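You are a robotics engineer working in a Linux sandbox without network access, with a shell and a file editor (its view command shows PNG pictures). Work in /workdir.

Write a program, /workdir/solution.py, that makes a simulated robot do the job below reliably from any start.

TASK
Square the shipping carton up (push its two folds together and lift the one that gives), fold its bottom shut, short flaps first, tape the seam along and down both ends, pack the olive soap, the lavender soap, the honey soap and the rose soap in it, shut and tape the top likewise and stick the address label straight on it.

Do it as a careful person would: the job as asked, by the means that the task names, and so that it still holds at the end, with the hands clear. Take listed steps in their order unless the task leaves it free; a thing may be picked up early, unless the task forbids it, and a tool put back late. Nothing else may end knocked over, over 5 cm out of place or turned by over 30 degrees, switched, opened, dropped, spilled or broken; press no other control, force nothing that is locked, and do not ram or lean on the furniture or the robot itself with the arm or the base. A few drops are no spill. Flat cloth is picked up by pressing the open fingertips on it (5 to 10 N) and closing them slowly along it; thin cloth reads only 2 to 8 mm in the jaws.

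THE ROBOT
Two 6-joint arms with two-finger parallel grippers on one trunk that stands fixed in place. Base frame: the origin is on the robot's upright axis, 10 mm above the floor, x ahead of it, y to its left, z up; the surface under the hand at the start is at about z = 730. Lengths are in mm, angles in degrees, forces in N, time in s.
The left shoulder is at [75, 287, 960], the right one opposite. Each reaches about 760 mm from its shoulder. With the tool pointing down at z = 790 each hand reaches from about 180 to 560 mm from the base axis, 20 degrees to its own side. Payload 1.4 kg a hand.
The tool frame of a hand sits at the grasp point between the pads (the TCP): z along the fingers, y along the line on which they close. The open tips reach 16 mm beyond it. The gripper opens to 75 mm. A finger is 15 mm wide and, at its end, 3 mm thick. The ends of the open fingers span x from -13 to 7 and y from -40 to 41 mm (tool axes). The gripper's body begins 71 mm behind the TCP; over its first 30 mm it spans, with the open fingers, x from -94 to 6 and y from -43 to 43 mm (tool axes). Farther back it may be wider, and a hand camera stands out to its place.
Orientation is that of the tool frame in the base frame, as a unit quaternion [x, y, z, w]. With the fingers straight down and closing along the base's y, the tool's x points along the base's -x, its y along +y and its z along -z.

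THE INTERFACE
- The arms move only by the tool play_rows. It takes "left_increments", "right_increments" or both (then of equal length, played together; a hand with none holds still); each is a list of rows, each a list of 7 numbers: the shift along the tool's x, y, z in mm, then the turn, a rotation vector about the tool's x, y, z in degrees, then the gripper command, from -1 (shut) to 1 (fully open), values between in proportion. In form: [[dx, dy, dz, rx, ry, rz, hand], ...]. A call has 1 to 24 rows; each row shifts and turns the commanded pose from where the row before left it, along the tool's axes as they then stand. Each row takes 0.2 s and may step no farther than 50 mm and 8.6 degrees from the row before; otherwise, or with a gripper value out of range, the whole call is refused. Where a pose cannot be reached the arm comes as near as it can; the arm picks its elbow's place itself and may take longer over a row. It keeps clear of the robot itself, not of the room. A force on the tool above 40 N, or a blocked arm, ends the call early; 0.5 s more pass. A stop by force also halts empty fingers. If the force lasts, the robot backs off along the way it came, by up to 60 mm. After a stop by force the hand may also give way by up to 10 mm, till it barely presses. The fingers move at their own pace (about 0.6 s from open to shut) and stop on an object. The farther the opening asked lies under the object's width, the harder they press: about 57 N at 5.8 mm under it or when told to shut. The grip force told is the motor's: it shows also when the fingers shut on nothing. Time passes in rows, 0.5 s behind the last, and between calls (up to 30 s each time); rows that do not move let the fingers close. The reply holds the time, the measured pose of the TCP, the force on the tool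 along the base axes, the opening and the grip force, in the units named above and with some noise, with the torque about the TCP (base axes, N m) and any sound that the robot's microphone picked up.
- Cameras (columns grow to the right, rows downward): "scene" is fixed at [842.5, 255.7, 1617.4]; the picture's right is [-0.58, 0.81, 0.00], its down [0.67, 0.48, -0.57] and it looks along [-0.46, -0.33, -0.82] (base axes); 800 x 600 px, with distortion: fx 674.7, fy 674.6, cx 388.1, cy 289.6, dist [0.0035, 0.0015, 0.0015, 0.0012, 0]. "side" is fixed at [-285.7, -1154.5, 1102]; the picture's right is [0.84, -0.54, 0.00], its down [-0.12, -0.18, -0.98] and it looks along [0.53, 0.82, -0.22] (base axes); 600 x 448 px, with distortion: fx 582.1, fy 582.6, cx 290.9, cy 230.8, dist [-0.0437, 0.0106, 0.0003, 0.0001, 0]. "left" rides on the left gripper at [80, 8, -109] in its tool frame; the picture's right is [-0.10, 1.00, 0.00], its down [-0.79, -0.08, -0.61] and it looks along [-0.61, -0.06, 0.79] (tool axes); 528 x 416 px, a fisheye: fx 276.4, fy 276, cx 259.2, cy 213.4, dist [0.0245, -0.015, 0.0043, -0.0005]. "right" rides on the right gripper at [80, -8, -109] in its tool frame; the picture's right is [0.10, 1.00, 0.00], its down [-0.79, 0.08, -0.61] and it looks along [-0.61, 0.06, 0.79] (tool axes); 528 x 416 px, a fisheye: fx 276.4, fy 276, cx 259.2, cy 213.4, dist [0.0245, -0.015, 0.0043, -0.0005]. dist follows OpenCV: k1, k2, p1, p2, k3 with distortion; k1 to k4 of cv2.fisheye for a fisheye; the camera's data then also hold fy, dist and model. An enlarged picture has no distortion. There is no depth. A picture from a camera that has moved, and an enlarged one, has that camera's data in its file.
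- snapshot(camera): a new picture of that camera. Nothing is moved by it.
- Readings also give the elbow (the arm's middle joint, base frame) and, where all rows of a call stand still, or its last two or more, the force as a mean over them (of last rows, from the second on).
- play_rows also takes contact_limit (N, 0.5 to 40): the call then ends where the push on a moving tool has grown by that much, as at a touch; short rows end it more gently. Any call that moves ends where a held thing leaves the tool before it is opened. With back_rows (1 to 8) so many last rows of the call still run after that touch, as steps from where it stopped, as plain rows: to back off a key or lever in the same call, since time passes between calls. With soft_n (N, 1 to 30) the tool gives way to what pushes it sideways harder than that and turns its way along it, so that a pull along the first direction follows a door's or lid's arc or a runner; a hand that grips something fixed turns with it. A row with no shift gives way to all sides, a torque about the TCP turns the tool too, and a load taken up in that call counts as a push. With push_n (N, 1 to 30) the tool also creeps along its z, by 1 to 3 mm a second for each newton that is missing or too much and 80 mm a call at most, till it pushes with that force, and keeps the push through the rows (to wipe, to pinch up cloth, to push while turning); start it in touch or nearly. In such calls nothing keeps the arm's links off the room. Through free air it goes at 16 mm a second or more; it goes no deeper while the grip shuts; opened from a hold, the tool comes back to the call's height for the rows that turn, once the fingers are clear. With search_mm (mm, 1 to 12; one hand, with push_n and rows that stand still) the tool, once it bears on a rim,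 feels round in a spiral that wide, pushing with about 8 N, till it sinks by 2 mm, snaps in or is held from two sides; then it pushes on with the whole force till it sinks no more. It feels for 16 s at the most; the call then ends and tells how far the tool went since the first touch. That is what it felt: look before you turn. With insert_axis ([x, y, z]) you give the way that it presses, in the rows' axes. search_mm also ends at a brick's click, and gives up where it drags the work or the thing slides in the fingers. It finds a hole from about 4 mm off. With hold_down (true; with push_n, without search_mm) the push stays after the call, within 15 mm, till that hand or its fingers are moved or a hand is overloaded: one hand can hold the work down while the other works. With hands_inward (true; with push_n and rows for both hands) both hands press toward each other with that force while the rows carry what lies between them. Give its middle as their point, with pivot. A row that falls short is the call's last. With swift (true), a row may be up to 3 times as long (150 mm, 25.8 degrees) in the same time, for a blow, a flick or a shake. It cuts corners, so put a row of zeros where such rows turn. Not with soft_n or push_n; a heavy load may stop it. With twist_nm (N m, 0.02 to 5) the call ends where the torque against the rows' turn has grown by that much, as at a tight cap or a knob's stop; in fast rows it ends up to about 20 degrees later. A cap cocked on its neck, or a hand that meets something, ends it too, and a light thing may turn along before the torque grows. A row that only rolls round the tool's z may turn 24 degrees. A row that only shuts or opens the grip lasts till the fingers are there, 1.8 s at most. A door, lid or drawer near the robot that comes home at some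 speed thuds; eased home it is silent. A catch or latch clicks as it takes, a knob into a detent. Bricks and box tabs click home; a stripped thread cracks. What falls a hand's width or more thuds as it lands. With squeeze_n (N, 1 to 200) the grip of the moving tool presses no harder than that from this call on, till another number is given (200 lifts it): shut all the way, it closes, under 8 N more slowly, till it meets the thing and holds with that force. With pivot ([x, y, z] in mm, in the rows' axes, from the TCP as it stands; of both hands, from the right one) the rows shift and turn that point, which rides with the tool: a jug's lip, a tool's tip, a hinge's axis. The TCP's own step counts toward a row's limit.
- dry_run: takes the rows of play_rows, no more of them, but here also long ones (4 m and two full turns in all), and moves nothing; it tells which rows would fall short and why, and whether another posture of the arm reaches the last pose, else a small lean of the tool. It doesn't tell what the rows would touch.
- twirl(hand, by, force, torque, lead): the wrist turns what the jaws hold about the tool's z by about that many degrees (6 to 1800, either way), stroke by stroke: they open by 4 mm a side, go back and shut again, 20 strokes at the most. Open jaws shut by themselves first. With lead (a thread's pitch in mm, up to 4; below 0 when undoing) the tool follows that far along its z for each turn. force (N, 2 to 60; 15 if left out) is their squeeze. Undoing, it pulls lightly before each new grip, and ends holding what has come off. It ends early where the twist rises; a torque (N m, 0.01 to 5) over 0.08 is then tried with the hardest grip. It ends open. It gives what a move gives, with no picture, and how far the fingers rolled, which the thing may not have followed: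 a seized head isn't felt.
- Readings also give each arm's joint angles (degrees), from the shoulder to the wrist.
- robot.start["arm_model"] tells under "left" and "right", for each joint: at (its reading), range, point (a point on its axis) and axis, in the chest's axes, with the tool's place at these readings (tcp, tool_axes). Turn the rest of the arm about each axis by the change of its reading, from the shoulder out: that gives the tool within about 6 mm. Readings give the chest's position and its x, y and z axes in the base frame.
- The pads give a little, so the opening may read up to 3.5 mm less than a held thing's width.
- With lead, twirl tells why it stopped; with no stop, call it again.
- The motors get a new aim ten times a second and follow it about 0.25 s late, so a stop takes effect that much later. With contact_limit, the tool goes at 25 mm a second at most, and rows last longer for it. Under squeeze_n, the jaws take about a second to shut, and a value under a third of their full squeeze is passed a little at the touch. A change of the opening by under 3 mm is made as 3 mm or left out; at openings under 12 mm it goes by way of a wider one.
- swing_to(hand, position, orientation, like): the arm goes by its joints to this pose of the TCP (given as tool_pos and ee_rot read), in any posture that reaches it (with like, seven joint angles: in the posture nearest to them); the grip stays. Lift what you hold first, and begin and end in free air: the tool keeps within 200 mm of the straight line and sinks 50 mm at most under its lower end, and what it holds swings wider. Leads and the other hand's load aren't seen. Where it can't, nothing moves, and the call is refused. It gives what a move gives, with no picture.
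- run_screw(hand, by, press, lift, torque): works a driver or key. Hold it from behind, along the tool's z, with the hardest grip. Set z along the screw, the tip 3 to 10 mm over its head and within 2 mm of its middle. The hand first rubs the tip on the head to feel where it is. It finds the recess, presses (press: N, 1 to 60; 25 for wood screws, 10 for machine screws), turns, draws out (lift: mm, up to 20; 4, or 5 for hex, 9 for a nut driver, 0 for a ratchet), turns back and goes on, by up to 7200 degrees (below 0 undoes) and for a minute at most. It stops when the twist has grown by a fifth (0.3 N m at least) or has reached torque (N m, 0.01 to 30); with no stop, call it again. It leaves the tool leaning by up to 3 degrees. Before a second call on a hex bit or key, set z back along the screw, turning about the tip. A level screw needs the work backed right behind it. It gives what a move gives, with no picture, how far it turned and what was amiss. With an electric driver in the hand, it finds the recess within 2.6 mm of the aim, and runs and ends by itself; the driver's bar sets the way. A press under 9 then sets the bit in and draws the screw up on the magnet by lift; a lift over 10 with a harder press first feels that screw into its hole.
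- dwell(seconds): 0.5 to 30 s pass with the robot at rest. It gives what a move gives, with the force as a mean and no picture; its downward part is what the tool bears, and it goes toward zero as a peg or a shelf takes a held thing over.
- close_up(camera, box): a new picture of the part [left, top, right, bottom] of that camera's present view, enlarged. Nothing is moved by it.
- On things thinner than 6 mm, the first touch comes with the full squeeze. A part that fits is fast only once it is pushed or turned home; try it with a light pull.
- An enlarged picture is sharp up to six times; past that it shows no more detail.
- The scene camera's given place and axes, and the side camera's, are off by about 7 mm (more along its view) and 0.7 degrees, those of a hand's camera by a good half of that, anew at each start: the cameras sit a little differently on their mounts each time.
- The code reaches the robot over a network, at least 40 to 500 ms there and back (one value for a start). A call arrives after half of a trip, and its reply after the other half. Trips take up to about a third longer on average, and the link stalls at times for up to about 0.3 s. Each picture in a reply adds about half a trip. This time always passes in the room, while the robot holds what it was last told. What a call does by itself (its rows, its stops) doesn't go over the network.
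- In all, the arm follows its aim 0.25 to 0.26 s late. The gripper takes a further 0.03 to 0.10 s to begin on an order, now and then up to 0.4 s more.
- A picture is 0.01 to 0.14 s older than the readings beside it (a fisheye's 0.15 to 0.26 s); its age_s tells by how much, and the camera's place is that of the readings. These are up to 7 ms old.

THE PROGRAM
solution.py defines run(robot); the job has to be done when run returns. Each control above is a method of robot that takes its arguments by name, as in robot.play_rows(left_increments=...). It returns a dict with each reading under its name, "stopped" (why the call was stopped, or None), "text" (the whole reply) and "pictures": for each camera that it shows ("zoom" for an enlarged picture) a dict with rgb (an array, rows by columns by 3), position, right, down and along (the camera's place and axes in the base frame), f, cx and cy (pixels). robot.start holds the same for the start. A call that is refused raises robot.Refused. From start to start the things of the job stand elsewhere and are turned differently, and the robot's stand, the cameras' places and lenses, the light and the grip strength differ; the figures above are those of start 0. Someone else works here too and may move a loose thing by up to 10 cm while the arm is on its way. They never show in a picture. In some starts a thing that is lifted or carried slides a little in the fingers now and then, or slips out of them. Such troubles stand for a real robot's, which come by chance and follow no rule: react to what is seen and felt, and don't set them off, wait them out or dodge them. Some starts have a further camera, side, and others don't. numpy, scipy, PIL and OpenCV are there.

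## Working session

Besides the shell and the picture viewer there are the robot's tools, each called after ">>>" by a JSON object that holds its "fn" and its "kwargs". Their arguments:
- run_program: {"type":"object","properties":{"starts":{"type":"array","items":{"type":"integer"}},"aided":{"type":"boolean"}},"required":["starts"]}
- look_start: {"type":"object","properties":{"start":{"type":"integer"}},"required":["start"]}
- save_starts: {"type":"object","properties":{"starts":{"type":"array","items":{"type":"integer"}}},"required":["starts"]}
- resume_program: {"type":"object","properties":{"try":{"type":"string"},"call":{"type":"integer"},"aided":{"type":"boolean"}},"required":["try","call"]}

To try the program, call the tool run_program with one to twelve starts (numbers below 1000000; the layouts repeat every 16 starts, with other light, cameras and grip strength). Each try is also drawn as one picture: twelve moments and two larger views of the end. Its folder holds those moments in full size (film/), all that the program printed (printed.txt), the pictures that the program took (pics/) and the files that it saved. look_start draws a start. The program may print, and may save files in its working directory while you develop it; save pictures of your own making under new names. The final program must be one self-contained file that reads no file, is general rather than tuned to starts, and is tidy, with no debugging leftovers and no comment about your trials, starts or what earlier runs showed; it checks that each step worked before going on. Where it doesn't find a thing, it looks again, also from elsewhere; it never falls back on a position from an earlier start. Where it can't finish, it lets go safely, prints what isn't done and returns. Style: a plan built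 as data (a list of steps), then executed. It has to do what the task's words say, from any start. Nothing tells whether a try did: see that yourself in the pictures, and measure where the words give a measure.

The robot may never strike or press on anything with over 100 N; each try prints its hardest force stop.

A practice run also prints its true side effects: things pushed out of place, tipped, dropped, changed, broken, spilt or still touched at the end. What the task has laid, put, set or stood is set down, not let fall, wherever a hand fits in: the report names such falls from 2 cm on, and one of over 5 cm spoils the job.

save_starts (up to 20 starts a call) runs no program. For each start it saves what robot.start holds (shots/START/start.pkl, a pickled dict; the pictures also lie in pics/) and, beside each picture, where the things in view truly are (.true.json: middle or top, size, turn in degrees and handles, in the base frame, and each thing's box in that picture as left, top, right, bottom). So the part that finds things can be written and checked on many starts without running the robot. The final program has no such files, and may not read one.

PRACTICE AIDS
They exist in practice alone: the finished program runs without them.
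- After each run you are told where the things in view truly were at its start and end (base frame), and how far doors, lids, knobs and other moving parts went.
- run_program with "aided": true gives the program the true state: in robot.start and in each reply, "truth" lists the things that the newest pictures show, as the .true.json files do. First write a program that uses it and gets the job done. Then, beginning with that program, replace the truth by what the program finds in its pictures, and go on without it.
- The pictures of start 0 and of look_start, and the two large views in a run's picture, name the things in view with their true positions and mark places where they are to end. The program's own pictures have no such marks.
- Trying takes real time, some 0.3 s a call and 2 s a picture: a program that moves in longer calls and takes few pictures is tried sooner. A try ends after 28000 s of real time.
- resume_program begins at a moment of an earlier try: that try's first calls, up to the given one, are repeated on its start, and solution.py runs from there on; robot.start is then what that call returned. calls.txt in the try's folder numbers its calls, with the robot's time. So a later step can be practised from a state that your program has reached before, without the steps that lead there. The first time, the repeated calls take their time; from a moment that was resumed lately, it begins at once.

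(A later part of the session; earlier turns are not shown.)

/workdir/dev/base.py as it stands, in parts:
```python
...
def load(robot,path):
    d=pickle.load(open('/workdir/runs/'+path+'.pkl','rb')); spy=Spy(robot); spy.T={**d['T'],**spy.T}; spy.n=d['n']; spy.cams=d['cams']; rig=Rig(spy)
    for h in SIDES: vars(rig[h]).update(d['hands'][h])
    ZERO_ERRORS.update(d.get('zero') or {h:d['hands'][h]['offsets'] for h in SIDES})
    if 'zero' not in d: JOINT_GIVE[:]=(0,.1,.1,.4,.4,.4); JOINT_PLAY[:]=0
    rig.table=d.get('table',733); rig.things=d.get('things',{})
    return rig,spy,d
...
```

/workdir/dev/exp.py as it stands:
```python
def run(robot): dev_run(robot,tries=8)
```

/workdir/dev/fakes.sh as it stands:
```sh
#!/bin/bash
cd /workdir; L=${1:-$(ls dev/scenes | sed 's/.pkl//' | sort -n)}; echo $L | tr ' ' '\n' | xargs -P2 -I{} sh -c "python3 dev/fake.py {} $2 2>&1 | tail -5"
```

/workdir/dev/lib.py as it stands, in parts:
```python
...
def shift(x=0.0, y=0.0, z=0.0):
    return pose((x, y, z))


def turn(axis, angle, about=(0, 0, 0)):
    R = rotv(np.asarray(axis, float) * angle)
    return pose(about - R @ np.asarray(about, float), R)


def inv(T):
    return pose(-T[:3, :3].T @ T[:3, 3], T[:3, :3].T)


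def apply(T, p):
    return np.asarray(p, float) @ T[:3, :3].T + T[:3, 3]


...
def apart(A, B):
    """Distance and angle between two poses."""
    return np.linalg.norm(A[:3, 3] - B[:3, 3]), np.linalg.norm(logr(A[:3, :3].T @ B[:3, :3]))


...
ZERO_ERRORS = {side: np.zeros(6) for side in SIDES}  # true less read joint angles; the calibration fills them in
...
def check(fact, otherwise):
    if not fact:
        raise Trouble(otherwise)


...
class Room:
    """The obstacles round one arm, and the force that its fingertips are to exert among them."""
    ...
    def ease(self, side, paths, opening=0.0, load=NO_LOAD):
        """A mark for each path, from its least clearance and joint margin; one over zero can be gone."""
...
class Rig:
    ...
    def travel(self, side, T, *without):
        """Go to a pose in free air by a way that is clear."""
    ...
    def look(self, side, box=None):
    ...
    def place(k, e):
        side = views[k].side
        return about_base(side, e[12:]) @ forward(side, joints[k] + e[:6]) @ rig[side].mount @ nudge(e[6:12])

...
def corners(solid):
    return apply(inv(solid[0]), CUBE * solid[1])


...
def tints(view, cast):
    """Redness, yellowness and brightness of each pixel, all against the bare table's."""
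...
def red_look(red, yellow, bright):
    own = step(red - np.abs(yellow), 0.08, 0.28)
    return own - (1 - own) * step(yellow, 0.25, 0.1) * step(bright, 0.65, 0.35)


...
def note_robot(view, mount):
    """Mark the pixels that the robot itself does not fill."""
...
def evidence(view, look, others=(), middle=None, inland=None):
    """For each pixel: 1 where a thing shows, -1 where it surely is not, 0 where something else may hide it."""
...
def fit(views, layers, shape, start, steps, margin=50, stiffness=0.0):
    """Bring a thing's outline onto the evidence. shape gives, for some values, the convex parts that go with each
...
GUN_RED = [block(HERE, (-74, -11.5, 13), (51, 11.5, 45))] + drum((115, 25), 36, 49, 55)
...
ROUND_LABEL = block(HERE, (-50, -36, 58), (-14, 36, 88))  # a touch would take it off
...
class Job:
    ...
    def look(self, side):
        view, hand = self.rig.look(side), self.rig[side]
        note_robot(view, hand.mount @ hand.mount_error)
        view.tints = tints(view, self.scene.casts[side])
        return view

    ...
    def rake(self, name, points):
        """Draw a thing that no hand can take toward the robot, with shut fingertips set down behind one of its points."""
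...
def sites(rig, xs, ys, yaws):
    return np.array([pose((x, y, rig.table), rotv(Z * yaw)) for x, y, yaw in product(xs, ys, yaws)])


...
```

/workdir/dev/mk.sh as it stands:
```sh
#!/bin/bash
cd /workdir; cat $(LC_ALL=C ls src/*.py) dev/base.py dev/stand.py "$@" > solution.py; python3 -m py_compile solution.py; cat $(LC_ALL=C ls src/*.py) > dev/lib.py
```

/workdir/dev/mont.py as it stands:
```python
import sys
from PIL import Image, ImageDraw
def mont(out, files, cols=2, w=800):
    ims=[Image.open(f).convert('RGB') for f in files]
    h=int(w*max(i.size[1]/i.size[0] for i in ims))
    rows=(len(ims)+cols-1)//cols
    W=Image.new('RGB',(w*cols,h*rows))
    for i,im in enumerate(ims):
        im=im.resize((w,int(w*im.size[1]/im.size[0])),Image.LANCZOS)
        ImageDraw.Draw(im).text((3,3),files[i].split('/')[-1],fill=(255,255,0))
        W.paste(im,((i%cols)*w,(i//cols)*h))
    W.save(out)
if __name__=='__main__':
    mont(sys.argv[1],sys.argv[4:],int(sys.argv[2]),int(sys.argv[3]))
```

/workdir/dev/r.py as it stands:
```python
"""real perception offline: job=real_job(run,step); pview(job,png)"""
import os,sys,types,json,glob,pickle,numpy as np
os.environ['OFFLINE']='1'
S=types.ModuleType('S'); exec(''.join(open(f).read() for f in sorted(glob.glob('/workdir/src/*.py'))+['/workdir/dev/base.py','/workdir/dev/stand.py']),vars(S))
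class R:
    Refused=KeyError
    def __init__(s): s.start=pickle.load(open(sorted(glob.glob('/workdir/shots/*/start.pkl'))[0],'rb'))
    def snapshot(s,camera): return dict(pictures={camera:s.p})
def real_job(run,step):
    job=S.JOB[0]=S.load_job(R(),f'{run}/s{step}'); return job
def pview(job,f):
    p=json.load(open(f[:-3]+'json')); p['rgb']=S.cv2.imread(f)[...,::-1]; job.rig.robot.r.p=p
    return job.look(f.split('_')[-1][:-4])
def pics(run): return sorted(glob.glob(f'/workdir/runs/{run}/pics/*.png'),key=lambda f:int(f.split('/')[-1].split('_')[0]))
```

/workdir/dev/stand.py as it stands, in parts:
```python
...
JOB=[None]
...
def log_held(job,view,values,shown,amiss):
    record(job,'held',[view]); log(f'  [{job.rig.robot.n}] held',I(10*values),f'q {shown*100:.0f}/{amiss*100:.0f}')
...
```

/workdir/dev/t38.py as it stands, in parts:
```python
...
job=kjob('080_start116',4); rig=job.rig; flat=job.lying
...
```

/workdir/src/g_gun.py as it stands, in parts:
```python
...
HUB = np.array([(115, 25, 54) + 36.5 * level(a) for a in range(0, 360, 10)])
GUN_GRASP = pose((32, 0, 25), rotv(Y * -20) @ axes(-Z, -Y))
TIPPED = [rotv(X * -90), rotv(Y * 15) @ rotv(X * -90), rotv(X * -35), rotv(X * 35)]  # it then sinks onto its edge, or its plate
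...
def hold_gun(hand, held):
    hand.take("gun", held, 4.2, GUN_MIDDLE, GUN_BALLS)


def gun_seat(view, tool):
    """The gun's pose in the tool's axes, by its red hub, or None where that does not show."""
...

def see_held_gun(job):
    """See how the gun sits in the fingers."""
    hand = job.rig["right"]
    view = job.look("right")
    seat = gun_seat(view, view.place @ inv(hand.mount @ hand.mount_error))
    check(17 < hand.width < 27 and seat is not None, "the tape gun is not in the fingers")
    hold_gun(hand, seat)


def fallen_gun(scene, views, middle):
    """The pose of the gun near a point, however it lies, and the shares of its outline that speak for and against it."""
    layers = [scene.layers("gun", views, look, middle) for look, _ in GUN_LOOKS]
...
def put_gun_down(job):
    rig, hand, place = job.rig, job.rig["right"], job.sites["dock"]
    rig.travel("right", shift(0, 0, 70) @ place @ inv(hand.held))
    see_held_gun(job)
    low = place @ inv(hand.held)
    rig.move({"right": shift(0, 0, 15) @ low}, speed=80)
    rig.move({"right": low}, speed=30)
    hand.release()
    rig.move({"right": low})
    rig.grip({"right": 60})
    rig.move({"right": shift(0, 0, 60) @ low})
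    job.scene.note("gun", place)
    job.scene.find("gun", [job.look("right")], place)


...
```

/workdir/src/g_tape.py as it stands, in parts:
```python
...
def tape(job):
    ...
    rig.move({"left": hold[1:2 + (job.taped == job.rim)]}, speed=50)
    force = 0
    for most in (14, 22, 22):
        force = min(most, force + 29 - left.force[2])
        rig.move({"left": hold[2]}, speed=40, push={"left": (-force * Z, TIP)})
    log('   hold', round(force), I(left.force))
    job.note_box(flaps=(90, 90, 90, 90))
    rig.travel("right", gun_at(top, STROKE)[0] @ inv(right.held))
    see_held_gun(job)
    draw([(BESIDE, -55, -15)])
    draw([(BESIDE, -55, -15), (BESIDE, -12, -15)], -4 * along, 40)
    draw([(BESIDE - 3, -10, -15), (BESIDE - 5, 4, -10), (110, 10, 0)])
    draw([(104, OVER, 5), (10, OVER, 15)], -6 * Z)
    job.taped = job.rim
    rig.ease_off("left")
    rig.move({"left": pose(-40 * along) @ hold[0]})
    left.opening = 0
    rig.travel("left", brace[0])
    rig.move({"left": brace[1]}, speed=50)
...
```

View /workdir/dev/m.png

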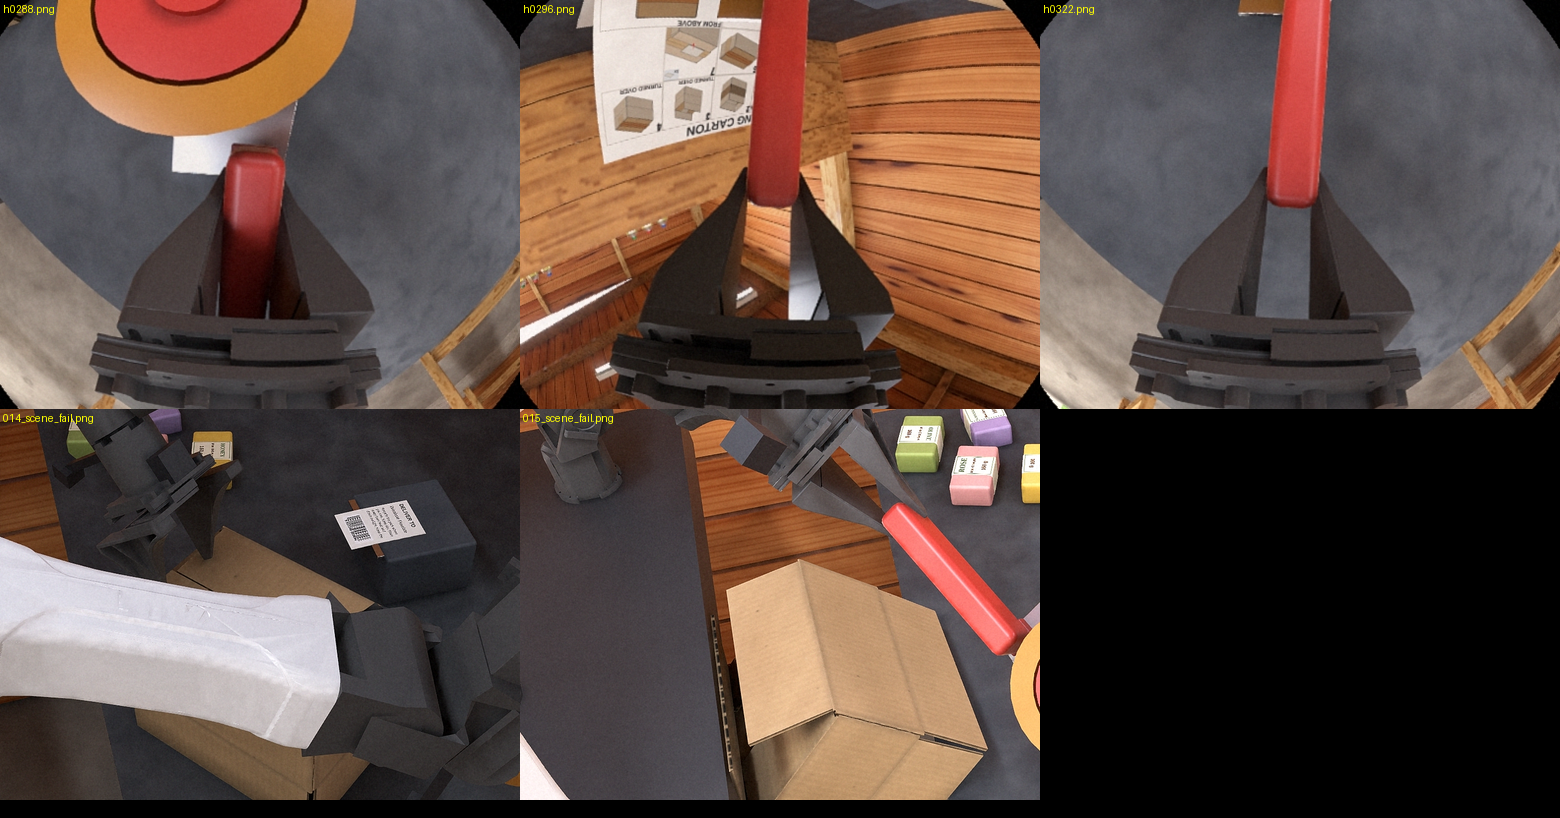

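```bash
cd /workdir; sed -n '/^def evidence/,/^def search/p' src/d_see.py | head -130; sed -n '/^def note_robot/,/^def /p' src/*.py
```

```text
def evidence(view, look, others=(), middle=None, inland=None):
    """For each pixel: 1 where a thing shows, -1 where it surely is not, 0 where something else may hide it."""
    layer = (look(*view.tints) * view.clear).astype(np.float32)
    eye, rays = view.place[:3, 3], view.sparse_rays
    met = entry(eye, rays, [(inside, half + 3) for inside, half in others])
    seen = np.isinf(met) if middle is None else met > np.linalg.norm(middle - eye)
    plain = np.isinf(met) if inland is None else np.isinf(met) & inland(eye, rays)
    seen, plain = (cv2.resize(mask.astype(np.float32), layer.shape[::-1]) for mask in (seen, plain))
    return seen * np.minimum(layer, layer * (0.3 + 0.7 * plain))


def from_above(views, layers, points):
    """The evidence of several views at a grid of points, the nearer and steeper ones counting more."""
    total, weights = 0, 0.03
    for view, layer in zip(views, layers):
        away = points - view.place[:3, 3]
        weight = 300 * np.abs(away[..., 2]) / (away**2).sum(-1)
        total, weights = total + weight * view.sample(points, layer), weights + weight * view.sample(points, view.clear)
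    return (total / weights).astype(np.float32)


def search(views, shapes, heights, table, area=((100, 1000), (-800, 650)), yaws=range(0, 360, 10), cell=5.0):
def note_robot(view, mount):
    """Mark the pixels that the robot itself does not fill."""
    size = view.rgb.shape[1::-1]
    eye, tool = view.place[:3, 3], view.place @ inv(mount)
    view.sparse_rays = view.rays(grid(np.arange(1.5, size[0], 4), np.arange(1.5, size[1], 4), 0)[..., :2].swapaxes(0, 1))
    joints, width, load = view.arms[OTHER[view.side]]
    centres, radii = bulk(OTHER[view.side], joints + ZERO_ERRORS[OTHER[view.side]], width, load)
    clear = ~hidden(eye, eye + 2000 * view.sparse_rays.reshape(-1, 3), centres, radii + 12)
    clear = clear.reshape(view.sparse_rays.shape[:2]) & np.isinf(entry(eye, view.sparse_rays, [BEAM]))
    clear &= np.isinf(entry(eye, view.sparse_rays, [block(tool, (-100, -92, -220), (14, 92, -61))]))
    clear &= view.sparse_rays @ view.place[:3, 2] > cs(60)
    view.clear = cv2.resize(clear.astype(np.float32), size)
    half = view.arms[view.side][1] / 2
    for s in (-1, 1):
        finger = [(x, s * (half + y), z) for x, thickness, z in (*FINGER, (8, 38, -64)) for y in (0, thickness)]
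        outline = cv2.convexHull(view.project(apply(tool, finger)).astype(np.int32))
        cv2.polylines(cv2.fillConvexPoly(view.clear, outline, 0), [outline], True, 0, int(view.focal[0] / 40))


def evidence(view, look, others=(), middle=None, inland=None):
```

```bash
cd /workdir; sed -n '/^class Window/,/^def table_corner/p' src/d_see.py | head -110; grep -n "def climb" -A22 src/*.py | cut -d- -f3- | head -30; sed -n '/^class Hand/,/^class /p' src/b_rig.py
```

```text
class Window:
    """A view's evidence round one point, without the lens's distortion."""

    def __init__(self, view, layer, middle, radius):
        self.eye = view.place[:3, 3]
        far = np.linalg.norm(middle - self.eye)
        self.axes = axes(middle - self.eye, view.place[:3, 1])
        wide = min(radius / far, 1.2)
        self.half = int(np.clip(1.5 * view.focal[0] * wide, 30, 170))
        self.focal = self.half / wide
        offsets = np.arange(-self.half, self.half + 1)
        self.layer = view.sample(self.eye + grid(offsets, offsets, self.focal).swapaxes(0, 1) @ self.axes.T, layer)
        self.weight = 300 * far / self.focal**2  # a cell's area, counted more from close by
        self.far = far

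    def cover(self, parts, screens=()):
        """The evidence inside the outline of some convex parts, each given by its corners.

        Screens are flat, and hide the parts from that side from which their corners run clockwise."""
        mask = np.zeros(self.layer.shape, np.uint8)
        for k, part in enumerate([*parts, *(screen for screen in screens if np.linalg.det(screen[:3] - self.eye) > 0)]):
            p = (part - self.eye) @ self.axes
            uv = 16 * (self.half + self.focal * p[:, :2] / np.maximum(p[:, 2:], 10))
            cv2.fillConvexPoly(mask, cv2.convexHull(uv.astype(np.int32)), int(k < len(parts)), shift=4)
        return self.layer[mask.view(bool)]

    def telling(self, parts):
        return np.abs(np.append(self.cover(parts), 0)).mean()**3 / self.far


def climb(score, start, steps, rounds=6):
    """The best values near a start, found in ever finer steps."""
    best, most = vec(*start), score(vec(*start))
    single = np.eye(len(best))
    tries = [s * d for d in single for s in (1, -1)]
    tries += [s * single[i] + t * single[j] for i in range(min(len(best), 4)) for j in range(i) for s in (1, -1) for t in (1, -1)]
    for size in 0.5 ** np.arange(rounds):
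        for _ in range(15):
            before = most
            for way in tries:
                values = best + size * way * steps
                if (got := score(values)) > most:
                    best, most = values, got
            if most == before:
                break
    return best


def fit(views, layers, shape, start, steps, margin=50, stiffness=0.0):
    """Bring a thing's outline onto the evidence. shape gives, for some values, the convex parts that go with each
    set of layers. Tells the values and the shares of the outline that speak for and against them."""
    points = np.vstack([part for parts in shape(vec(*start)) for part in parts])
    middle = (points.min(0) + points.max(0)) / 2
    radius = np.linalg.norm(points - middle, axis=1).max() + margin
    windows = [[Window(view, layer, middle, radius) for view, layer in zip(views, own)] for own in layers]

    def covers(values):
        return [[w.weight * w.cover(parts) for w in own] for own, parts in zip(windows, shape(values))]

    telling = np.argsort([-w.telling(shape(vec(*start))[0]) for w in windows[0]])[:7]
    windows = [[own[k] for k in telling] for own in windows]
    values = climb(lambda v: sum(cover.sum() for own in covers(v) for cover in own) - np.abs(stiffness * (v - start)).sum(),
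                   start, steps)
    inside = np.concatenate([[0]] + [w.cover(parts) for own, parts in zip(windows, shape(values)) for w in own])
    return values, np.mean(np.maximum(inside, 0)), np.mean(inside < -0.5)


def without_edges(view, solids):
    """The clear pixels of a view, but for those along the edges that some solids show."""
    eye, mask = view.place[:3, 3], view.clear.copy()
    points = np.vstack([np.linspace(own[a], own[a | bit], 60) for own in map(corners, solids)
                        for a in range(8) for bit in (1, 2, 4) if not a & bit])
    for u, v in view.project(points[entry(eye, points - eye, solids) > 0.98]):
        cv2.circle(mask, (round(u), round(v)), 4, 0, -1)
    return mask


def edge_support(view, mask, edges, solids):
    """The length of some edges along which the picture shows a step or a line, less some for where it shows none."""
    eye = view.place[:3, 3]
    points = np.linspace(edges[:, 0], edges[:, 1], 14, axis=1)[:, 1:-1]
    along = edges[:, 1:] - edges[:, :1]
    across = np.cross(points - eye, along)
    length = np.linalg.norm(across, axis=-1) / np.linalg.norm(points - eye, axis=-1)
    across /= np.linalg.norm(across, axis=-1, keepdims=True)
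    a, b, c = (view.sample(points + d * across, view.tints[2]) for d in (-4, 0, 4))
    strength = step(np.abs(a - c) + 0.5 * np.abs(b - (a + c) / 2), 0.02, 0.3)
    shown = view.sample(points, mask) * (entry(eye, points - eye, solids) > 0.98)
    return ((strength - 0.3) * shown * length).mean(1).sum()


def slid(place, values):
    """A pose moved on the level: ahead, to its left and round."""
    flat = pose(place[:3, 3], rotv(Z * heading(place[:3, 0])))
    return flat @ pose((*values[:2], 0), rotv(Z * values[2])) @ inv(flat) @ place


def settle(views, shapes, place):
    """The pose near a given one at which a rigid thing fits best, and the shares for and against it."""
    parts = [np.array([corners(solid) for solid in solids]) for _, solids in shapes]
    values, shown, amiss = fit(views, [layers for layers, _ in shapes],
                               lambda v: [apply(slid(place, v), own) for own in parts], (0, 0, 0), (6, 6, 4))
    return slid(place, values), shown, amiss


def table_corner(views, table, things):
src/d_see.py:169:def climb(score, start, steps, rounds=6):
    """The best values near a start, found in ever finer steps."""
    best, most = vec(*start), score(vec(*start))
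    single = np.eye(len(best))
    tries = [s * d for d in single for s in (1, -1)]
    tries += [s * single[i] + t * single[j] for i in range(min(len(best), 4)) for j in range(i) for s in (1, -1) for t in (1, -1)]
    for size in 0.5 ** np.arange(rounds):
        for _ in range(15):
            before = most
            for way in tries:
                values = best + size * way * steps
                if (got := score(values)) > most:
                    best, most = values, got
            if most == before:
                break
    return best


def fit(views, layers, shape, start, steps, margin=50, stiffness=0.0):
    """Bring a thing's outline onto the evidence. shape gives, for some values, the convex parts that go with each
    set of layers. Tells the values and the shares of the outline that speak for and against them."""
    points = np.vstack([part for parts in shape(vec(*start)) for part in parts])
    middle = (points.min(0) + points.max(0)) / 2
class Hand:
    """One arm: what it was last told, and how its true pose differs from the motors' readings."""

    def __init__(self, side, reading):
        self.side = side
        ZERO_ERRORS[side] = np.zeros(6)
        self.mount = None
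        self.mount_error = self.base_error = np.eye(4)
        self.note(reading)
        self.aim, self.astray = self.read, False
        self.pressing_at = None
        self.opening = self.width
        self.release()

    def take(self, name, held, weight, middle, balls):
        """Note a thing in the fingers: its pose in the tool's axes, and its weight, middle and bulk in its own."""
        self.holds, self.held = name, held
        self.burden = (weight * Z, apply(held, middle))
        self.load = np.c_[apply(held, balls[:, :3]), balls[:, 3]]

    def release(self):
        self.take(None, np.eye(4), 0, TIP, NO_LOAD)

    def note(self, reading):
        side = self.side
        self.joints = joints_read(side, reading)
        self.read = forward(side, self.joints)
        self.read[:3, 3] = reading[side + "_tool_pos"]
        self.force = vec(*reading.get(side + "_mean force", reading[side + "_wrist_force"]))
        self.width = reading[side + "_gripper_width"]

    def give_up_aim(self):
        self.aim, self.pressing_at, self.astray = self.read, None, True

    def row(self, A, B):
        step = inv(A) @ B
        return [float(v) for v in (*step[:3, 3], *logr(step[:3, :3]), np.clip(self.opening / 37.5 - 1, -1, 1))]

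    def to_true(self, T):
        q = inverse(self.side, T)[0]
        return self.base_error @ forward(self.side, q + ZERO_ERRORS[self.side] + sag(self.side, q))

    def to_read(self, T):
        q = inverse(self.side, inv(self.base_error) @ T)[0] - ZERO_ERRORS[self.side]
        return forward(self.side, np.clip(q - sag(self.side, q), JOINT_LOW - 1, JOINT_HIGH + 1))

    @property
    def pose(self):
        return self.to_true(self.read)

    @property
    def goal(self):
        return self.to_true(self.aim) if self.pressing_at is None else self.pressing_at


class Rig:
```

```bash
cd /workdir; python3 - <<'E'
import sys; sys.path.insert(0,'dev'); from ed import *
fn('src/g_gun.py','gun_seat','''def gun_seat(view, tool):
    """The gun's pose in the tool's axes, by its red hub or, if it has slid far out, by its handle; None where neither shows."""
    def seat(values):
        return inv(GUN_GRASP) @ turn(Y, values[1], GUN_GRASP[:3, 3]) @ turn(Z, values[2], GUN_GRASP[:3, 3]) @ shift(values[0])

    layer = evidence(view, lambda *tint: 2 * np.maximum(red_look(*tint), 0) - 1)
    for parts, slides in (([HUB], [0]), ([HUB, corners(GUN_RED[0])], [25, 55, 85])):
        fits = [fit([view], [[layer]], lambda v: [[apply(tool @ seat(v), part) for part in parts]], (far, 0, 0), (4, 4, 3), 25)
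                for far in slides]
        values, shown, amiss = max(fits, key=lambda found: found[1] - found[2])
        log_held(JOB[0], view, values, shown, amiss)
        if shown > 0.35 and amiss < 0.2:
            return seat(values)
    return None
''')
E
cd dev; cat > q6.py <<'E'
from r import *
import cv2
np.set_printoptions(suppress=True,precision=1)
S.log_held=lambda job,view,values,shown,amiss: print('   ',values,round(shown,2),round(amiss,2))
for f in sys.argv[1:]:
    d=pickle.load(open(f,'rb')); S.ZERO_ERRORS.update(d['zero']); v=object.__new__(S.View); vars(v).update(d['views'][0]); v.rgb=cv2.imdecode(v.rgb,1)
    h=d['hands']['right']; m=h['mount']@h['mount_error']; S.note_robot(v,m); v.tints=S.tints(v,d['state']['scene']['casts']['right'])
    tool=v.place@S.inv(m); print(f[-28:]); seat=S.gun_seat(v,tool)
    if seat is not None: G=tool@seat; t=d['allT']['red tape gun']; print('   handle',S.apply(G,(-16,0,29))-t['handles'][0],'foot',S.apply(G,S.GUN_CORNERS)[:,2].min()-d['table'],t['foot_top_z'][0]-d['table'],'tilt',np.degrees(np.arccos(G[2,2])),t['tilt'])
E
python3 q6.py ../runs/105_start220/rec_0{288,296,322,390}_held.pkl; grep -h " held " ../runs/10[145]_*/log.txt | grep -v thing | awk '{split($3,a,","); print int(a[1]/30)*3}' | sort -n | uniq -c | tr '\n' ';'
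```

```text
5_start220/rec_0288_held.pkl
    [-2.5 -0.6  1.1] 0.51 0.0
   handle [16.8  4.7 -0.3] foot 70.82241813838698 67.71737650988814 tilt 2.0238605506601033 1
5_start220/rec_0296_held.pkl
    [33.8 23.9 -8.6] 0.05 0.03
    [104.2  31.2  -0.3] 0.71 0.04
   handle [18.4 16.8  5.6] foot 40.27204938400712 -18.28262349011186 tilt 121.64343547946252 105
5_start220/rec_0322_held.pkl
    [27.4 16.9 -9.8] 0.04 0.02
    [103.8  29.2  -0.5] 0.67 0.03
   handle [14.2  7.4 -4.2] foot -74.40503654159761 -3.2826234901118596 tilt 30.05073848566187 12
5_start220/rec_0390_held.pkl
    [24.   5.1 -9.4] 0.01 0.0
    [104.9  34.   -0.3] 0.71 0.05
   handle [14.   6.4 -0.3] foot -59.71596774375598 -4.28262349011186 tilt 29.72934479901305 14
      3 -6;     10 -3;    170 0;     19 3;      1 6;      2 9;      3 24;      1 27;      1 33;
```

```bash
cd /workdir; python3 - <<'E'
import sys; sys.path.insert(0,'dev'); from ed import *
sub('src/g_gun.py','([HUB, corners(GUN_RED[0])], [25, 55, 85])','([HUB, HANDLE], [25, 55, 85])')
sub('src/g_gun.py','GUN_GRASP = pose','HANDLE = np.array(list(product((-72, 49), (-11, 11), (20, 38))), float)  # its edges are rounded\nGUN_GRASP = pose')
E
cd dev; for w in 11 10.5 11.5; do sed -i "s/^S.log_held/S.HANDLE[:,1]=np.sign(S.HANDLE[:,1])*float(os.environ['W']); S.log_held/" q6.py; W=$w python3 q6.py ../runs/105_start220/rec_0{296,322,390}_held.pkl | grep -v "pkl\| 0.0[0-9] 0.0"; done
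```

```text
    [99.6 22.4 -0.2] 0.7 0.01
   handle [10.5 11.   6.1] foot 26.434228082222262 -18.28262349011186 tilt 113.1723948565264 105
    [84.  18.  -0.4] 0.66 0.02
   handle [ 1.6 -0.6 12.4] foot -15.68706921195917 -3.2826234901118596 tilt 18.81113619246259 12
    [100.1  27.5  -0.1] 0.72 0.02
   handle [12.3  5.6  7.5] foot -28.07963347194618 -4.28262349011186 tilt 23.231438317317043 14
    [85.8 17.9  0. ] 0.65 0.04
   handle [ 5.3  3.4 17.5] foot 32.36887036571443 -18.28262349011186 tilt 108.85670219286722 105
    [91. 13.  0.] 0.64 0.01
   handle [ 7.6  3.8 13.9] foot 5.787966199216726 -3.2826234901118596 tilt 13.82087842353025 12
    [94.8 24.6  0. ] 0.7 0.03
   handle [ 8.7  3.2 11.9] foot -12.663517644039644 -4.28262349011186 tilt 20.357760662513233 14
    [100.   25.8  -0.2] 0.7 0.02
   handle [13.1 12.5  6.9] foot 31.973963622525275 -18.28262349011186 tilt 116.40111272600016 105
    [92.5 23.1 -0.5] 0.68 0.03
   handle [7.5 3.2 5.9] foot -42.01711042263378 -3.2826234901118596 tilt 23.930258279657213 12
    [100.4  28.5  -0.3] 0.71 0.03
   handle [12.3  5.4  6.6] foot -32.76964983052642 -4.28262349011186 tilt 24.23104832550364 14
```

```bash
cd /workdir; python3 - <<'E'
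import sys; sys.path.insert(0,'dev'); from ed import *
sub('src/g_gun.py','(-11, 11), (20, 38))), float)','(-10.5, 10.5), (20, 38))))')
fn('src/g_gun.py','see_held_gun','''def see_held_gun(job):
    """See how the gun sits in the fingers; tells whether that is still much as it was taken."""
    hand = job.rig["right"]
    check(hand.width > 15, "the tape gun is not in the fingers")
    view = job.look("right")
    seat = gun_seat(view, view.place @ inv(hand.mount @ hand.mount_error))
    if seat is not None:
        hold_gun(hand, seat)
    job.gun_amiss = seat is None or hand.width > 27 or sum(apart(inv(seat), GUN_GRASP)) > 28
    return not job.gun_amiss
''')
sub('src/g_gun.py','''    see_held_gun(job)
    job.gun_amiss = False
''','''    check(see_held_gun(job), "the tape gun has slid in the fingers")
''')
sub('src/g_tape.py','''    see_held_gun(job)
''','''    check(see_held_gun(job), "the tape gun has slid in the fingers")
''')
E
cd dev; cat > q7.py <<'E'
from r import *
np.set_printoptions(suppress=True,precision=0,linewidth=150)
for run in sorted(glob.glob('/workdir/runs/105_*')+glob.glob('/workdir/runs/104_start{193,196,198,202,204}')):
    f=sorted(glob.glob(run+'/rec_*_held.pkl'))[0]; d=pickle.load(open(f,'rb')); S.ZERO_ERRORS.update(d['zero']); dock=d['state']['sites']['dock']
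    room=S.Room(d['table'],[S.BEAM]+[s for own in d['things'].values() for s in own]); out=[]
    for far,p in ((50,0),(50,15),(95,0),(95,15),(95,30)):
        seat=S.inv(S.GUN_GRASP)@S.turn(S.Y,p,S.GUN_GRASP[:3,3])@S.shift(far)
        out.append(room.ease('right',[[S.shift(0,0,z)@dock@S.shift(x)@S.inv(seat) for z in (0,70)] for x in (0,far)],22))
    print(run[-3:],*out)
E
python3 q7.py
```

```text
203 [22. 21.] [23. 22.] [23. 21.] [23. 22.] [-45. -45.]
205 [23. 22.] [23. 22.] [23. 22.] [23. 22.] [-45. -45.]
206 [23. 23.] [23. 23.] [23. 23.] [23. 23.] [-45. -45.]
207 [22. 14.] [22. 18.] [23. 14.] [23. 18.] [-45. -45.]
208 [23. 18.] [23. 21.] [23. 18.] [23. 21.] [-45. -45.]
210 [22. 22.] [22. 22.] [22. 22.] [21. 22.] [-45. -45.]
211 [23. 22.] [22. 23.] [22. 22.] [22. 23.] [-45. -45.]
213 [23. 22.] [23. 22.] [23. 22.] [22. 22.] [-45. -45.]
215 [23. 22.] [23. 23.] [23. 22.] [23. 23.] [-45. -45.]
216 [23. 23.] [23. 23.] [23. 23.] [23. 23.] [-45. -45.]
217 [22. 21.] [23. 22.] [23. 21.] [23. 22.] [-45. -45.]
220 [23. 22.] [23. 22.] [23. 22.] [23. 22.] [-45. -45.]
```

```bash
cd /workdir; python3 - <<'E'
import sys; sys.path.insert(0,'dev'); from ed import *
sub('src/g_gun.py','''            return seat(values)
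    return None''','''            return seat(np.minimum(values, (130, 17, 90)))  # the table takes up any more droop as it is laid down
    return None''')
sub('src/g_gun.py','''job.sites["dock"]
    rig.travel("right"''','''job.sites["dock"]
    see_held_gun(job)
    rig.travel("right"''')
E
python3 dev/mont.py dev/m.png 4 390 runs/105_*/*_scene_done.png; grep -n "gun_seat\|see_held" dev/fake*.py
```

```text
dev/fake.py:23:S.log_carton=S.see_held_gun=S.log_roller=lambda *a:None; S.taped_share=lambda *a:1; S.Rig.feel_table=lambda *a:0
```

View /workdir/dev/m.png

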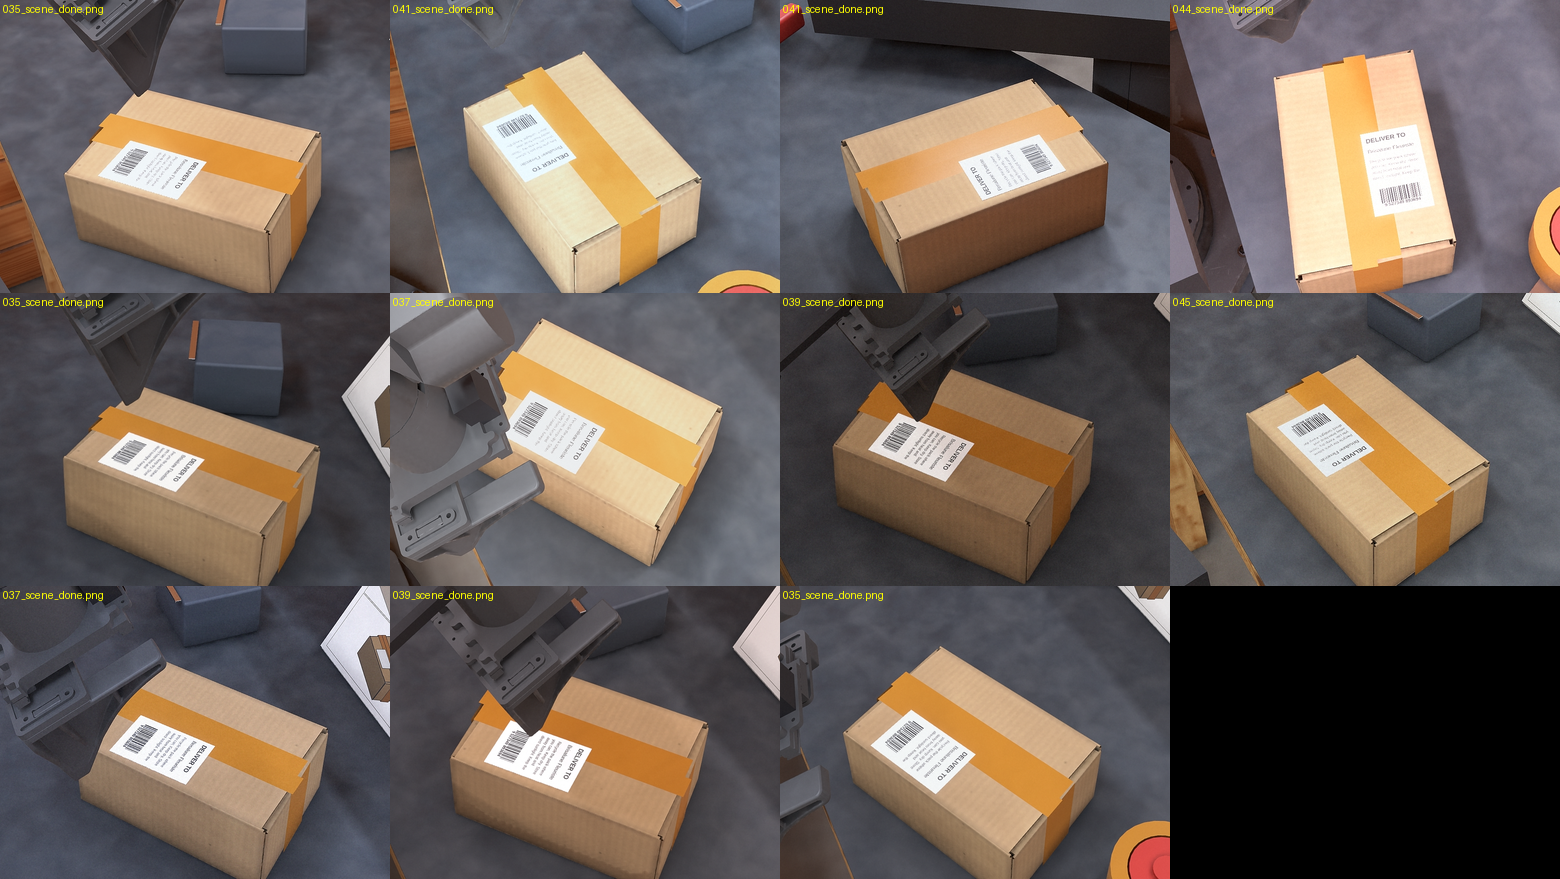

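```bash
cd /workdir; sed -i 's/^S.log_carton=S.see_held_gun=S.log_roller=lambda \*a:None;/S.log_carton=S.log_roller=lambda *a:None; S.see_held_gun=lambda *a:True;/' dev/fake.py; python3 dev/strip.py /tmp/clean.py; dev/mk.sh dev/exp.py; SHOW=FAIL dev/fakes.sh "123 124" 2>&1 | cut -c1-200
```

```text
undefined []
unused [] attrs []
 local table_look {'bright'}
3211 lines; long []
twice []
L123 robot 943s cpu 47s 
L124 robot 980s cpu 55s 
```

>>> {"fn": "run_program", "kwargs": {"starts": [220,209,212,214,218,221,222,223,226,229,231,236], "aided": true}}

```text
start 220: the program ran to its end; ended at 1837 s after 878 calls; force stops 0; side effects: none; picture: runs/106_start220/film.png
truly, at the start (base frame, mm): olive soap middle [591.0, 196.0, 750.0], turned 173.0 degrees; shipping carton inside top [508.0, -110.0, 812.0], turned -116.0 degrees; lavender soap middle [419.0, 137.0, 750.0], turned 16.0 degrees; honey soap middle [568.0, 60.0, 750.0], turned 77.0 degrees; rose soap middle [496.0, 291.0, 750.0], turned 67.0 degrees; address label middle [704.0, 11.0, 809.0], turned -95.0 degrees; shipping carton back bottom flap middle [403.0, -226.0, 744.0], turned to 0.0 degrees (shut 90.0, open 0.0); shipping carton right bottom flap middle [391.0, -259.0, 738.0], turned to -0.0 degrees (shut 90.0, open 0.0); shipping carton front bottom flap middle [468.0, -91.0, 735.0], turned to 0.0 degrees (shut 90.0, open 0.0); shipping carton left bottom flap middle [487.0, -61.0, 742.0], turned to 0.0 degrees (shut 90.0, open 0.0); shipping carton back wall middle [478.0, -262.0, 744.0], turned to 178.0 degrees (shut 90.0, open 0.0); shipping carton right wall middle [463.0, -294.0, 738.0], turned to 2.0 degrees (shut 90.0, open 0.0); shipping carton left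 wall middle [559.0, -96.0, 742.0], turned to 2.0 degrees (shut 90.0, open 0.0)
truly, at the end (base frame, mm): shipping carton middle [527.0, -134.0, 781.0], turned -55.0 degrees; olive soap middle [516.0, -201.0, 757.0], turned 124.0 degrees; shipping carton inside top [464.0, -178.0, 741.0], turned -55.0 degrees; lavender soap middle [440.0, -138.0, 757.0], turned 125.0 degrees; honey soap middle [465.0, -242.0, 767.0], turned -56.0 degrees; rose soap middle [434.0, -139.0, 790.0], turned -54.0 degrees; address label middle [421.0, -183.0, 829.0], turned -145.0 degrees; shipping carton back top flap middle [436.0, -206.0, 826.0], turned to 90.2 degrees (shut 90.0, open 0.0); shipping carton back wall middle [405.0, -228.0, 781.0], turned to 92.6 degrees (shut 90.0, open 0.0); shipping carton right top flap middle [507.0, -242.0, 823.0], turned to 89.9 degrees (shut 90.0, open 0.0); shipping carton left top flap middle [425.0, -120.0, 823.0], turned to 89.9 degrees (shut 90.0, open 0.0); shipping carton front top flap middle [496.0, -156.0, 827.0], turned to 90.2 degrees (shut 90.0, open 0.0); shipping carton back bottom flap middle [436.0, -206.0, 735.0], turned to 90.0 degrees (shut 90.0, open 0.0); shipping carton left wall middle [401.0, -89.0, 781.0], turned to 87.4 degrees (shut 90.0, open 0.0); shipping carton right wall middle [530.0, -272.0, 781.0], turned to 87.4 degrees (shut 90.0, open 0.0); shipping carton right bottom flap middle [507.0, -242.0, 739.0], turned to 89.7 degrees (shut 90.0, open 0.0)
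truly, parts that move: shipping carton back bottom flap turns from 90 (shut) to 0 (open) degrees: 0 at the start, -2.8 to 90.3 on the way, 90 at the end; shipping carton right bottom flap turns from 90 (shut) to 0 (open) degrees: -0 at the start, -0 to 124.9 on the way, 89.7 at the end; shipping carton front bottom flap turns from 90 (shut) to 0 (open) degrees: 0 at the start, -1.8 to 90.3 on the way, 90 at the end; shipping carton left bottom flap turns from 90 (shut) to 0 (open) degrees: 0 at the start, 0 to 115.5 on the way, 89.7 at the end; shipping carton back wall turns from 90 (shut) to 0 (open) degrees: 178 at the start, 45.5 to 178 on the way, 92.6 at the end; shipping carton right wall turns from 90 (shut) to 0 (open) degrees: 2 at the start, 2 to 134.5 on the way, 87.4 at the end; shipping carton left wall turns from 90 (shut) to 0 (open) degrees: 2 at the start, 2 to 134.5 on the way, 87.4 at the end; shipping carton back top flap turns from 90 (shut) to 0 (open) degrees: 0 at the start, -2 to 90.3 on the way, 90.2 at the end
Could not pack soap 1 of 4: the olive soap is not in the fingers
Could not pack soap 1 of 4: the olive soap was out of reach
Could not pack soap 1 of 4: the olive soap is not in the fingers
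Could not pack soap 2 of 4: stopped in row 5 (left hand): the held thing left the tool; the commanded pose is now the measured one
Could not tape the top: stopped in row 9 (right hand): the held thing left the tool; the commanded pose is now the measured one

start 209: the program ran to its end; ended at 1328 s after 703 calls; force stops 0; side effects: none; picture: runs/106_start209/film.png
truly, at the start (base frame, mm): shipping carton middle [369.0, -261.0, 739.0], turned -77.0 degrees; olive soap middle [380.0, -52.0, 753.0], turned -85.0 degrees; shipping carton inside top [331.0, -270.0, 815.0], turned -77.0 degrees; lavender soap middle [382.0, 39.0, 753.0], turned -7.0 degrees; honey soap middle [490.0, -16.0, 753.0], turned -8.0 degrees; rose soap middle [453.0, 138.0, 753.0], turned -119.0 degrees; address label middle [627.0, -72.0, 812.0], turned -121.0 degrees; shipping carton left wall middle [361.0, -227.0, 745.0], turned to 2.0 degrees (shut 90.0, open 0.0); shipping carton left bottom flap middle [283.0, -245.0, 745.0], turned to 0.0 degrees (shut 90.0, open 0.0); shipping carton left top flap middle [439.0, -208.0, 745.0], turned to 0.0 degrees (shut 90.0, open 0.0); shipping carton front bottom flap middle [288.0, -280.0, 739.0], turned to 0.0 degrees (shut 90.0, open 0.0); shipping carton front top flap middle [451.0, -242.0, 739.0], turned to 0.0 degrees (shut 90.0, open 0.0); shipping carton back wall middle [404.0, -407.0, 748.0], turned to 178.0 degrees (shut 90.0, open 0.0); shipping carton back bottom flap middle [322.0, -426.0, 748.0], turned to 0.0 degrees (shut 90.0, open 0.0); shipping carton back top flap middle [485.0, -387.0, 748.0], turned to 0.0 degrees (shut 90.0, open 0.0); shipping carton right wall middle [412.0, -441.0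, 741.0], turned to 2.0 degrees (shut 90.0, open 0.0)
truly, at the end (base frame, mm): shipping carton middle [485.0, -162.0, 784.0], turned -54.0 degrees; olive soap middle [464.0, -241.0, 761.0], turned -54.0 degrees; shipping carton inside top [422.0, -207.0, 745.0], turned -54.0 degrees; lavender soap middle [409.0, -157.0, 761.0], turned 129.0 degrees; honey soap middle [468.0, -243.0, 794.0], turned -53.0 degrees; rose soap middle [403.0, -161.0, 794.0], turned 124.0 degrees; address label middle [375.0, -204.0, 832.0], turned -145.0 degrees; shipping carton back top flap middle [395.0, -235.0, 830.0], turned to 90.2 degrees (shut 90.0, open 0.0); shipping carton back wall middle [364.0, -257.0, 784.0], turned to 92.6 degrees (shut 90.0, open 0.0); shipping carton right top flap middle [466.0, -270.0, 826.0], turned to 89.9 degrees (shut 90.0, open 0.0); shipping carton left top flap middle [382.0, -149.0, 826.0], turned to 89.9 degrees (shut 90.0, open 0.0); shipping carton front top flap middle [454.0, -184.0, 830.0], turned to 90.2 degrees (shut 90.0, open 0.0); shipping carton right wall middle [490.0, -300.0, 784.0], turned to 87.4 degrees (shut 90.0, open 0.0); shipping carton left wall middle [359.0, -119.0, 784.0], turned to 87.4 degrees (shut 90.0, open 0.0); shipping carton back bottom flap middle [395.0, -235.0, 739.0], turned to 90.0 degrees (shut 90.0, open 0.0); shipping carton right bottom flap middle [466.0, -270.0, 742.0], turned to 89.7 degrees (shut 90.0, open 0.0)
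truly, parts that move: shipping carton left wall turns from 90 (shut) to 0 (open) degrees: 2 at the start, 2 to 135 on the way, 87.4 at the end; shipping carton left bottom flap turns from 90 (shut) to 0 (open) degrees: 0 at the start, 0 to 114.5 on the way, 89.7 at the end; shipping carton left top flap turns from 90 (shut) to 0 (open) degrees: 0 at the start, 0 to 101 on the way, 89.9 at the end; shipping carton front bottom flap turns from 90 (shut) to 0 (open) degrees: 0 at the start, -1.9 to 90.3 on the way, 90 at the end; shipping carton front top flap turns from 90 (shut) to 0 (open) degrees: 0 at the start, -1.5 to 90.3 on the way, 90.2 at the end; shipping carton back wall turns from 90 (shut) to 0 (open) degrees: 178 at the start, 45 to 178 on the way, 92.6 at the end; shipping carton back bottom flap turns from 90 (shut) to 0 (open) degrees: 0 at the start, -3.9 to 90.3 on the way, 90 at the end; shipping carton back top flap turns from 90 (shut) to 0 (open) degrees: 0 at the start, -2 to 90.3 on the way, 90.2 at the end

start 212: the program ran to its end; ended at 1567 s after 891 calls; force stops 0; side effects: none; picture: runs/106_start212/film.png
truly, at the start (base frame, mm): shipping carton middle [359.0, -79.0, 745.0], turned -89.0 degrees; olive soap middle [266.0, 109.0, 759.0], turned 4.0 degrees; shipping carton inside top [320.0, -80.0, 821.0], turned -89.0 degrees; lavender soap middle [244.0, 250.0, 759.0], turned -32.0 degrees; honey soap middle [393.0, 88.0, 759.0], turned 168.0 degrees; rose soap middle [474.0, 269.0, 759.0], turned 86.0 degrees; address label middle [498.0, 149.0, 818.0], turned -89.0 degrees; shipping carton left bottom flap middle [279.0, -45.0, 751.0], turned to 0.0 degrees (shut 90.0, open 0.0); shipping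 carton front bottom flap middle [276.0, -80.0, 745.0], turned to 0.0 degrees (shut 90.0, open 0.0); shipping carton left wall middle [359.0, -44.0, 751.0], turned to 2.0 degrees (shut 90.0, open 0.0); shipping carton left top flap middle [439.0, -42.0, 751.0], turned to 0.0 degrees (shut 90.0, open 0.0); shipping carton front top flap middle [443.0, -77.0, 745.0], turned to 0.0 degrees (shut 90.0, open 0.0); shipping carton back bottom flap middle [279.0, -230.0, 754.0], turned to 0.0 degrees (shut 90.0, open 0.0); label feeder middle [536.0, 150.0, 780.0], turned -89.0 degrees; shipping carton back wall middle [362.0, -229.0, 754.0], turned to 178.0 degrees (shut 90.0, open 0.0); shipping carton right bottom flap middle [283.0, -265.0, 747.0], turned to -0.0 degrees (shut 90.0, open 0.0)
truly, at the end (base frame, mm): shipping carton middle [492.0, -141.0, 790.0], turned -51.0 degrees; olive soap middle [481.0, -220.0, 766.0], turned 129.0 degrees; shipping carton inside top [433.0, -190.0, 751.0], turned -51.0 degrees; lavender soap middle [405.0, -143.0, 766.0], turned -51.0 degrees; honey soap middle [484.0, -221.0, 799.0], turned 128.0 degrees; rose soap middle [410.0, -137.0, 799.0], turned -50.0 degrees; address label middle [448.0, -143.0, 838.0], turned -140.0 degrees; shipping carton back top flap middle [406.0, -218.0, 836.0], turned to 90.2 degrees (shut 90.0, open 0.0); shipping carton back wall middle [376.0, -242.0, 790.0], turned to 91.9 degrees (shut 90.0, open 0.0); shipping carton right top flap middle [480.0, -249.0, 832.0], turned to 89.9 degrees (shut 90.0, open 0.0); shipping carton left top flap middle [389.0, -134.0, 832.0], turned to 89.9 degrees (shut 90.0, open 0.0); shipping carton front top flap middle [463.0, -165.0, 836.0], turned to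 90.2 degrees (shut 90.0, open 0.0); shipping carton left wall middle [364.0, -105.0, 790.0], turned to 88.1 degrees (shut 90.0, open 0.0); shipping carton right wall middle [505.0, -278.0, 790.0], turned to 88.1 degrees (shut 90.0, open 0.0); shipping carton back bottom flap middle [406.0, -218.0, 745.0], turned to 90.0 degrees (shut 90.0, open 0.0); shipping carton right bottom flap middle [480.0, -249.0, 748.0], turned to 89.7 degrees (shut 90.0, open 0.0)
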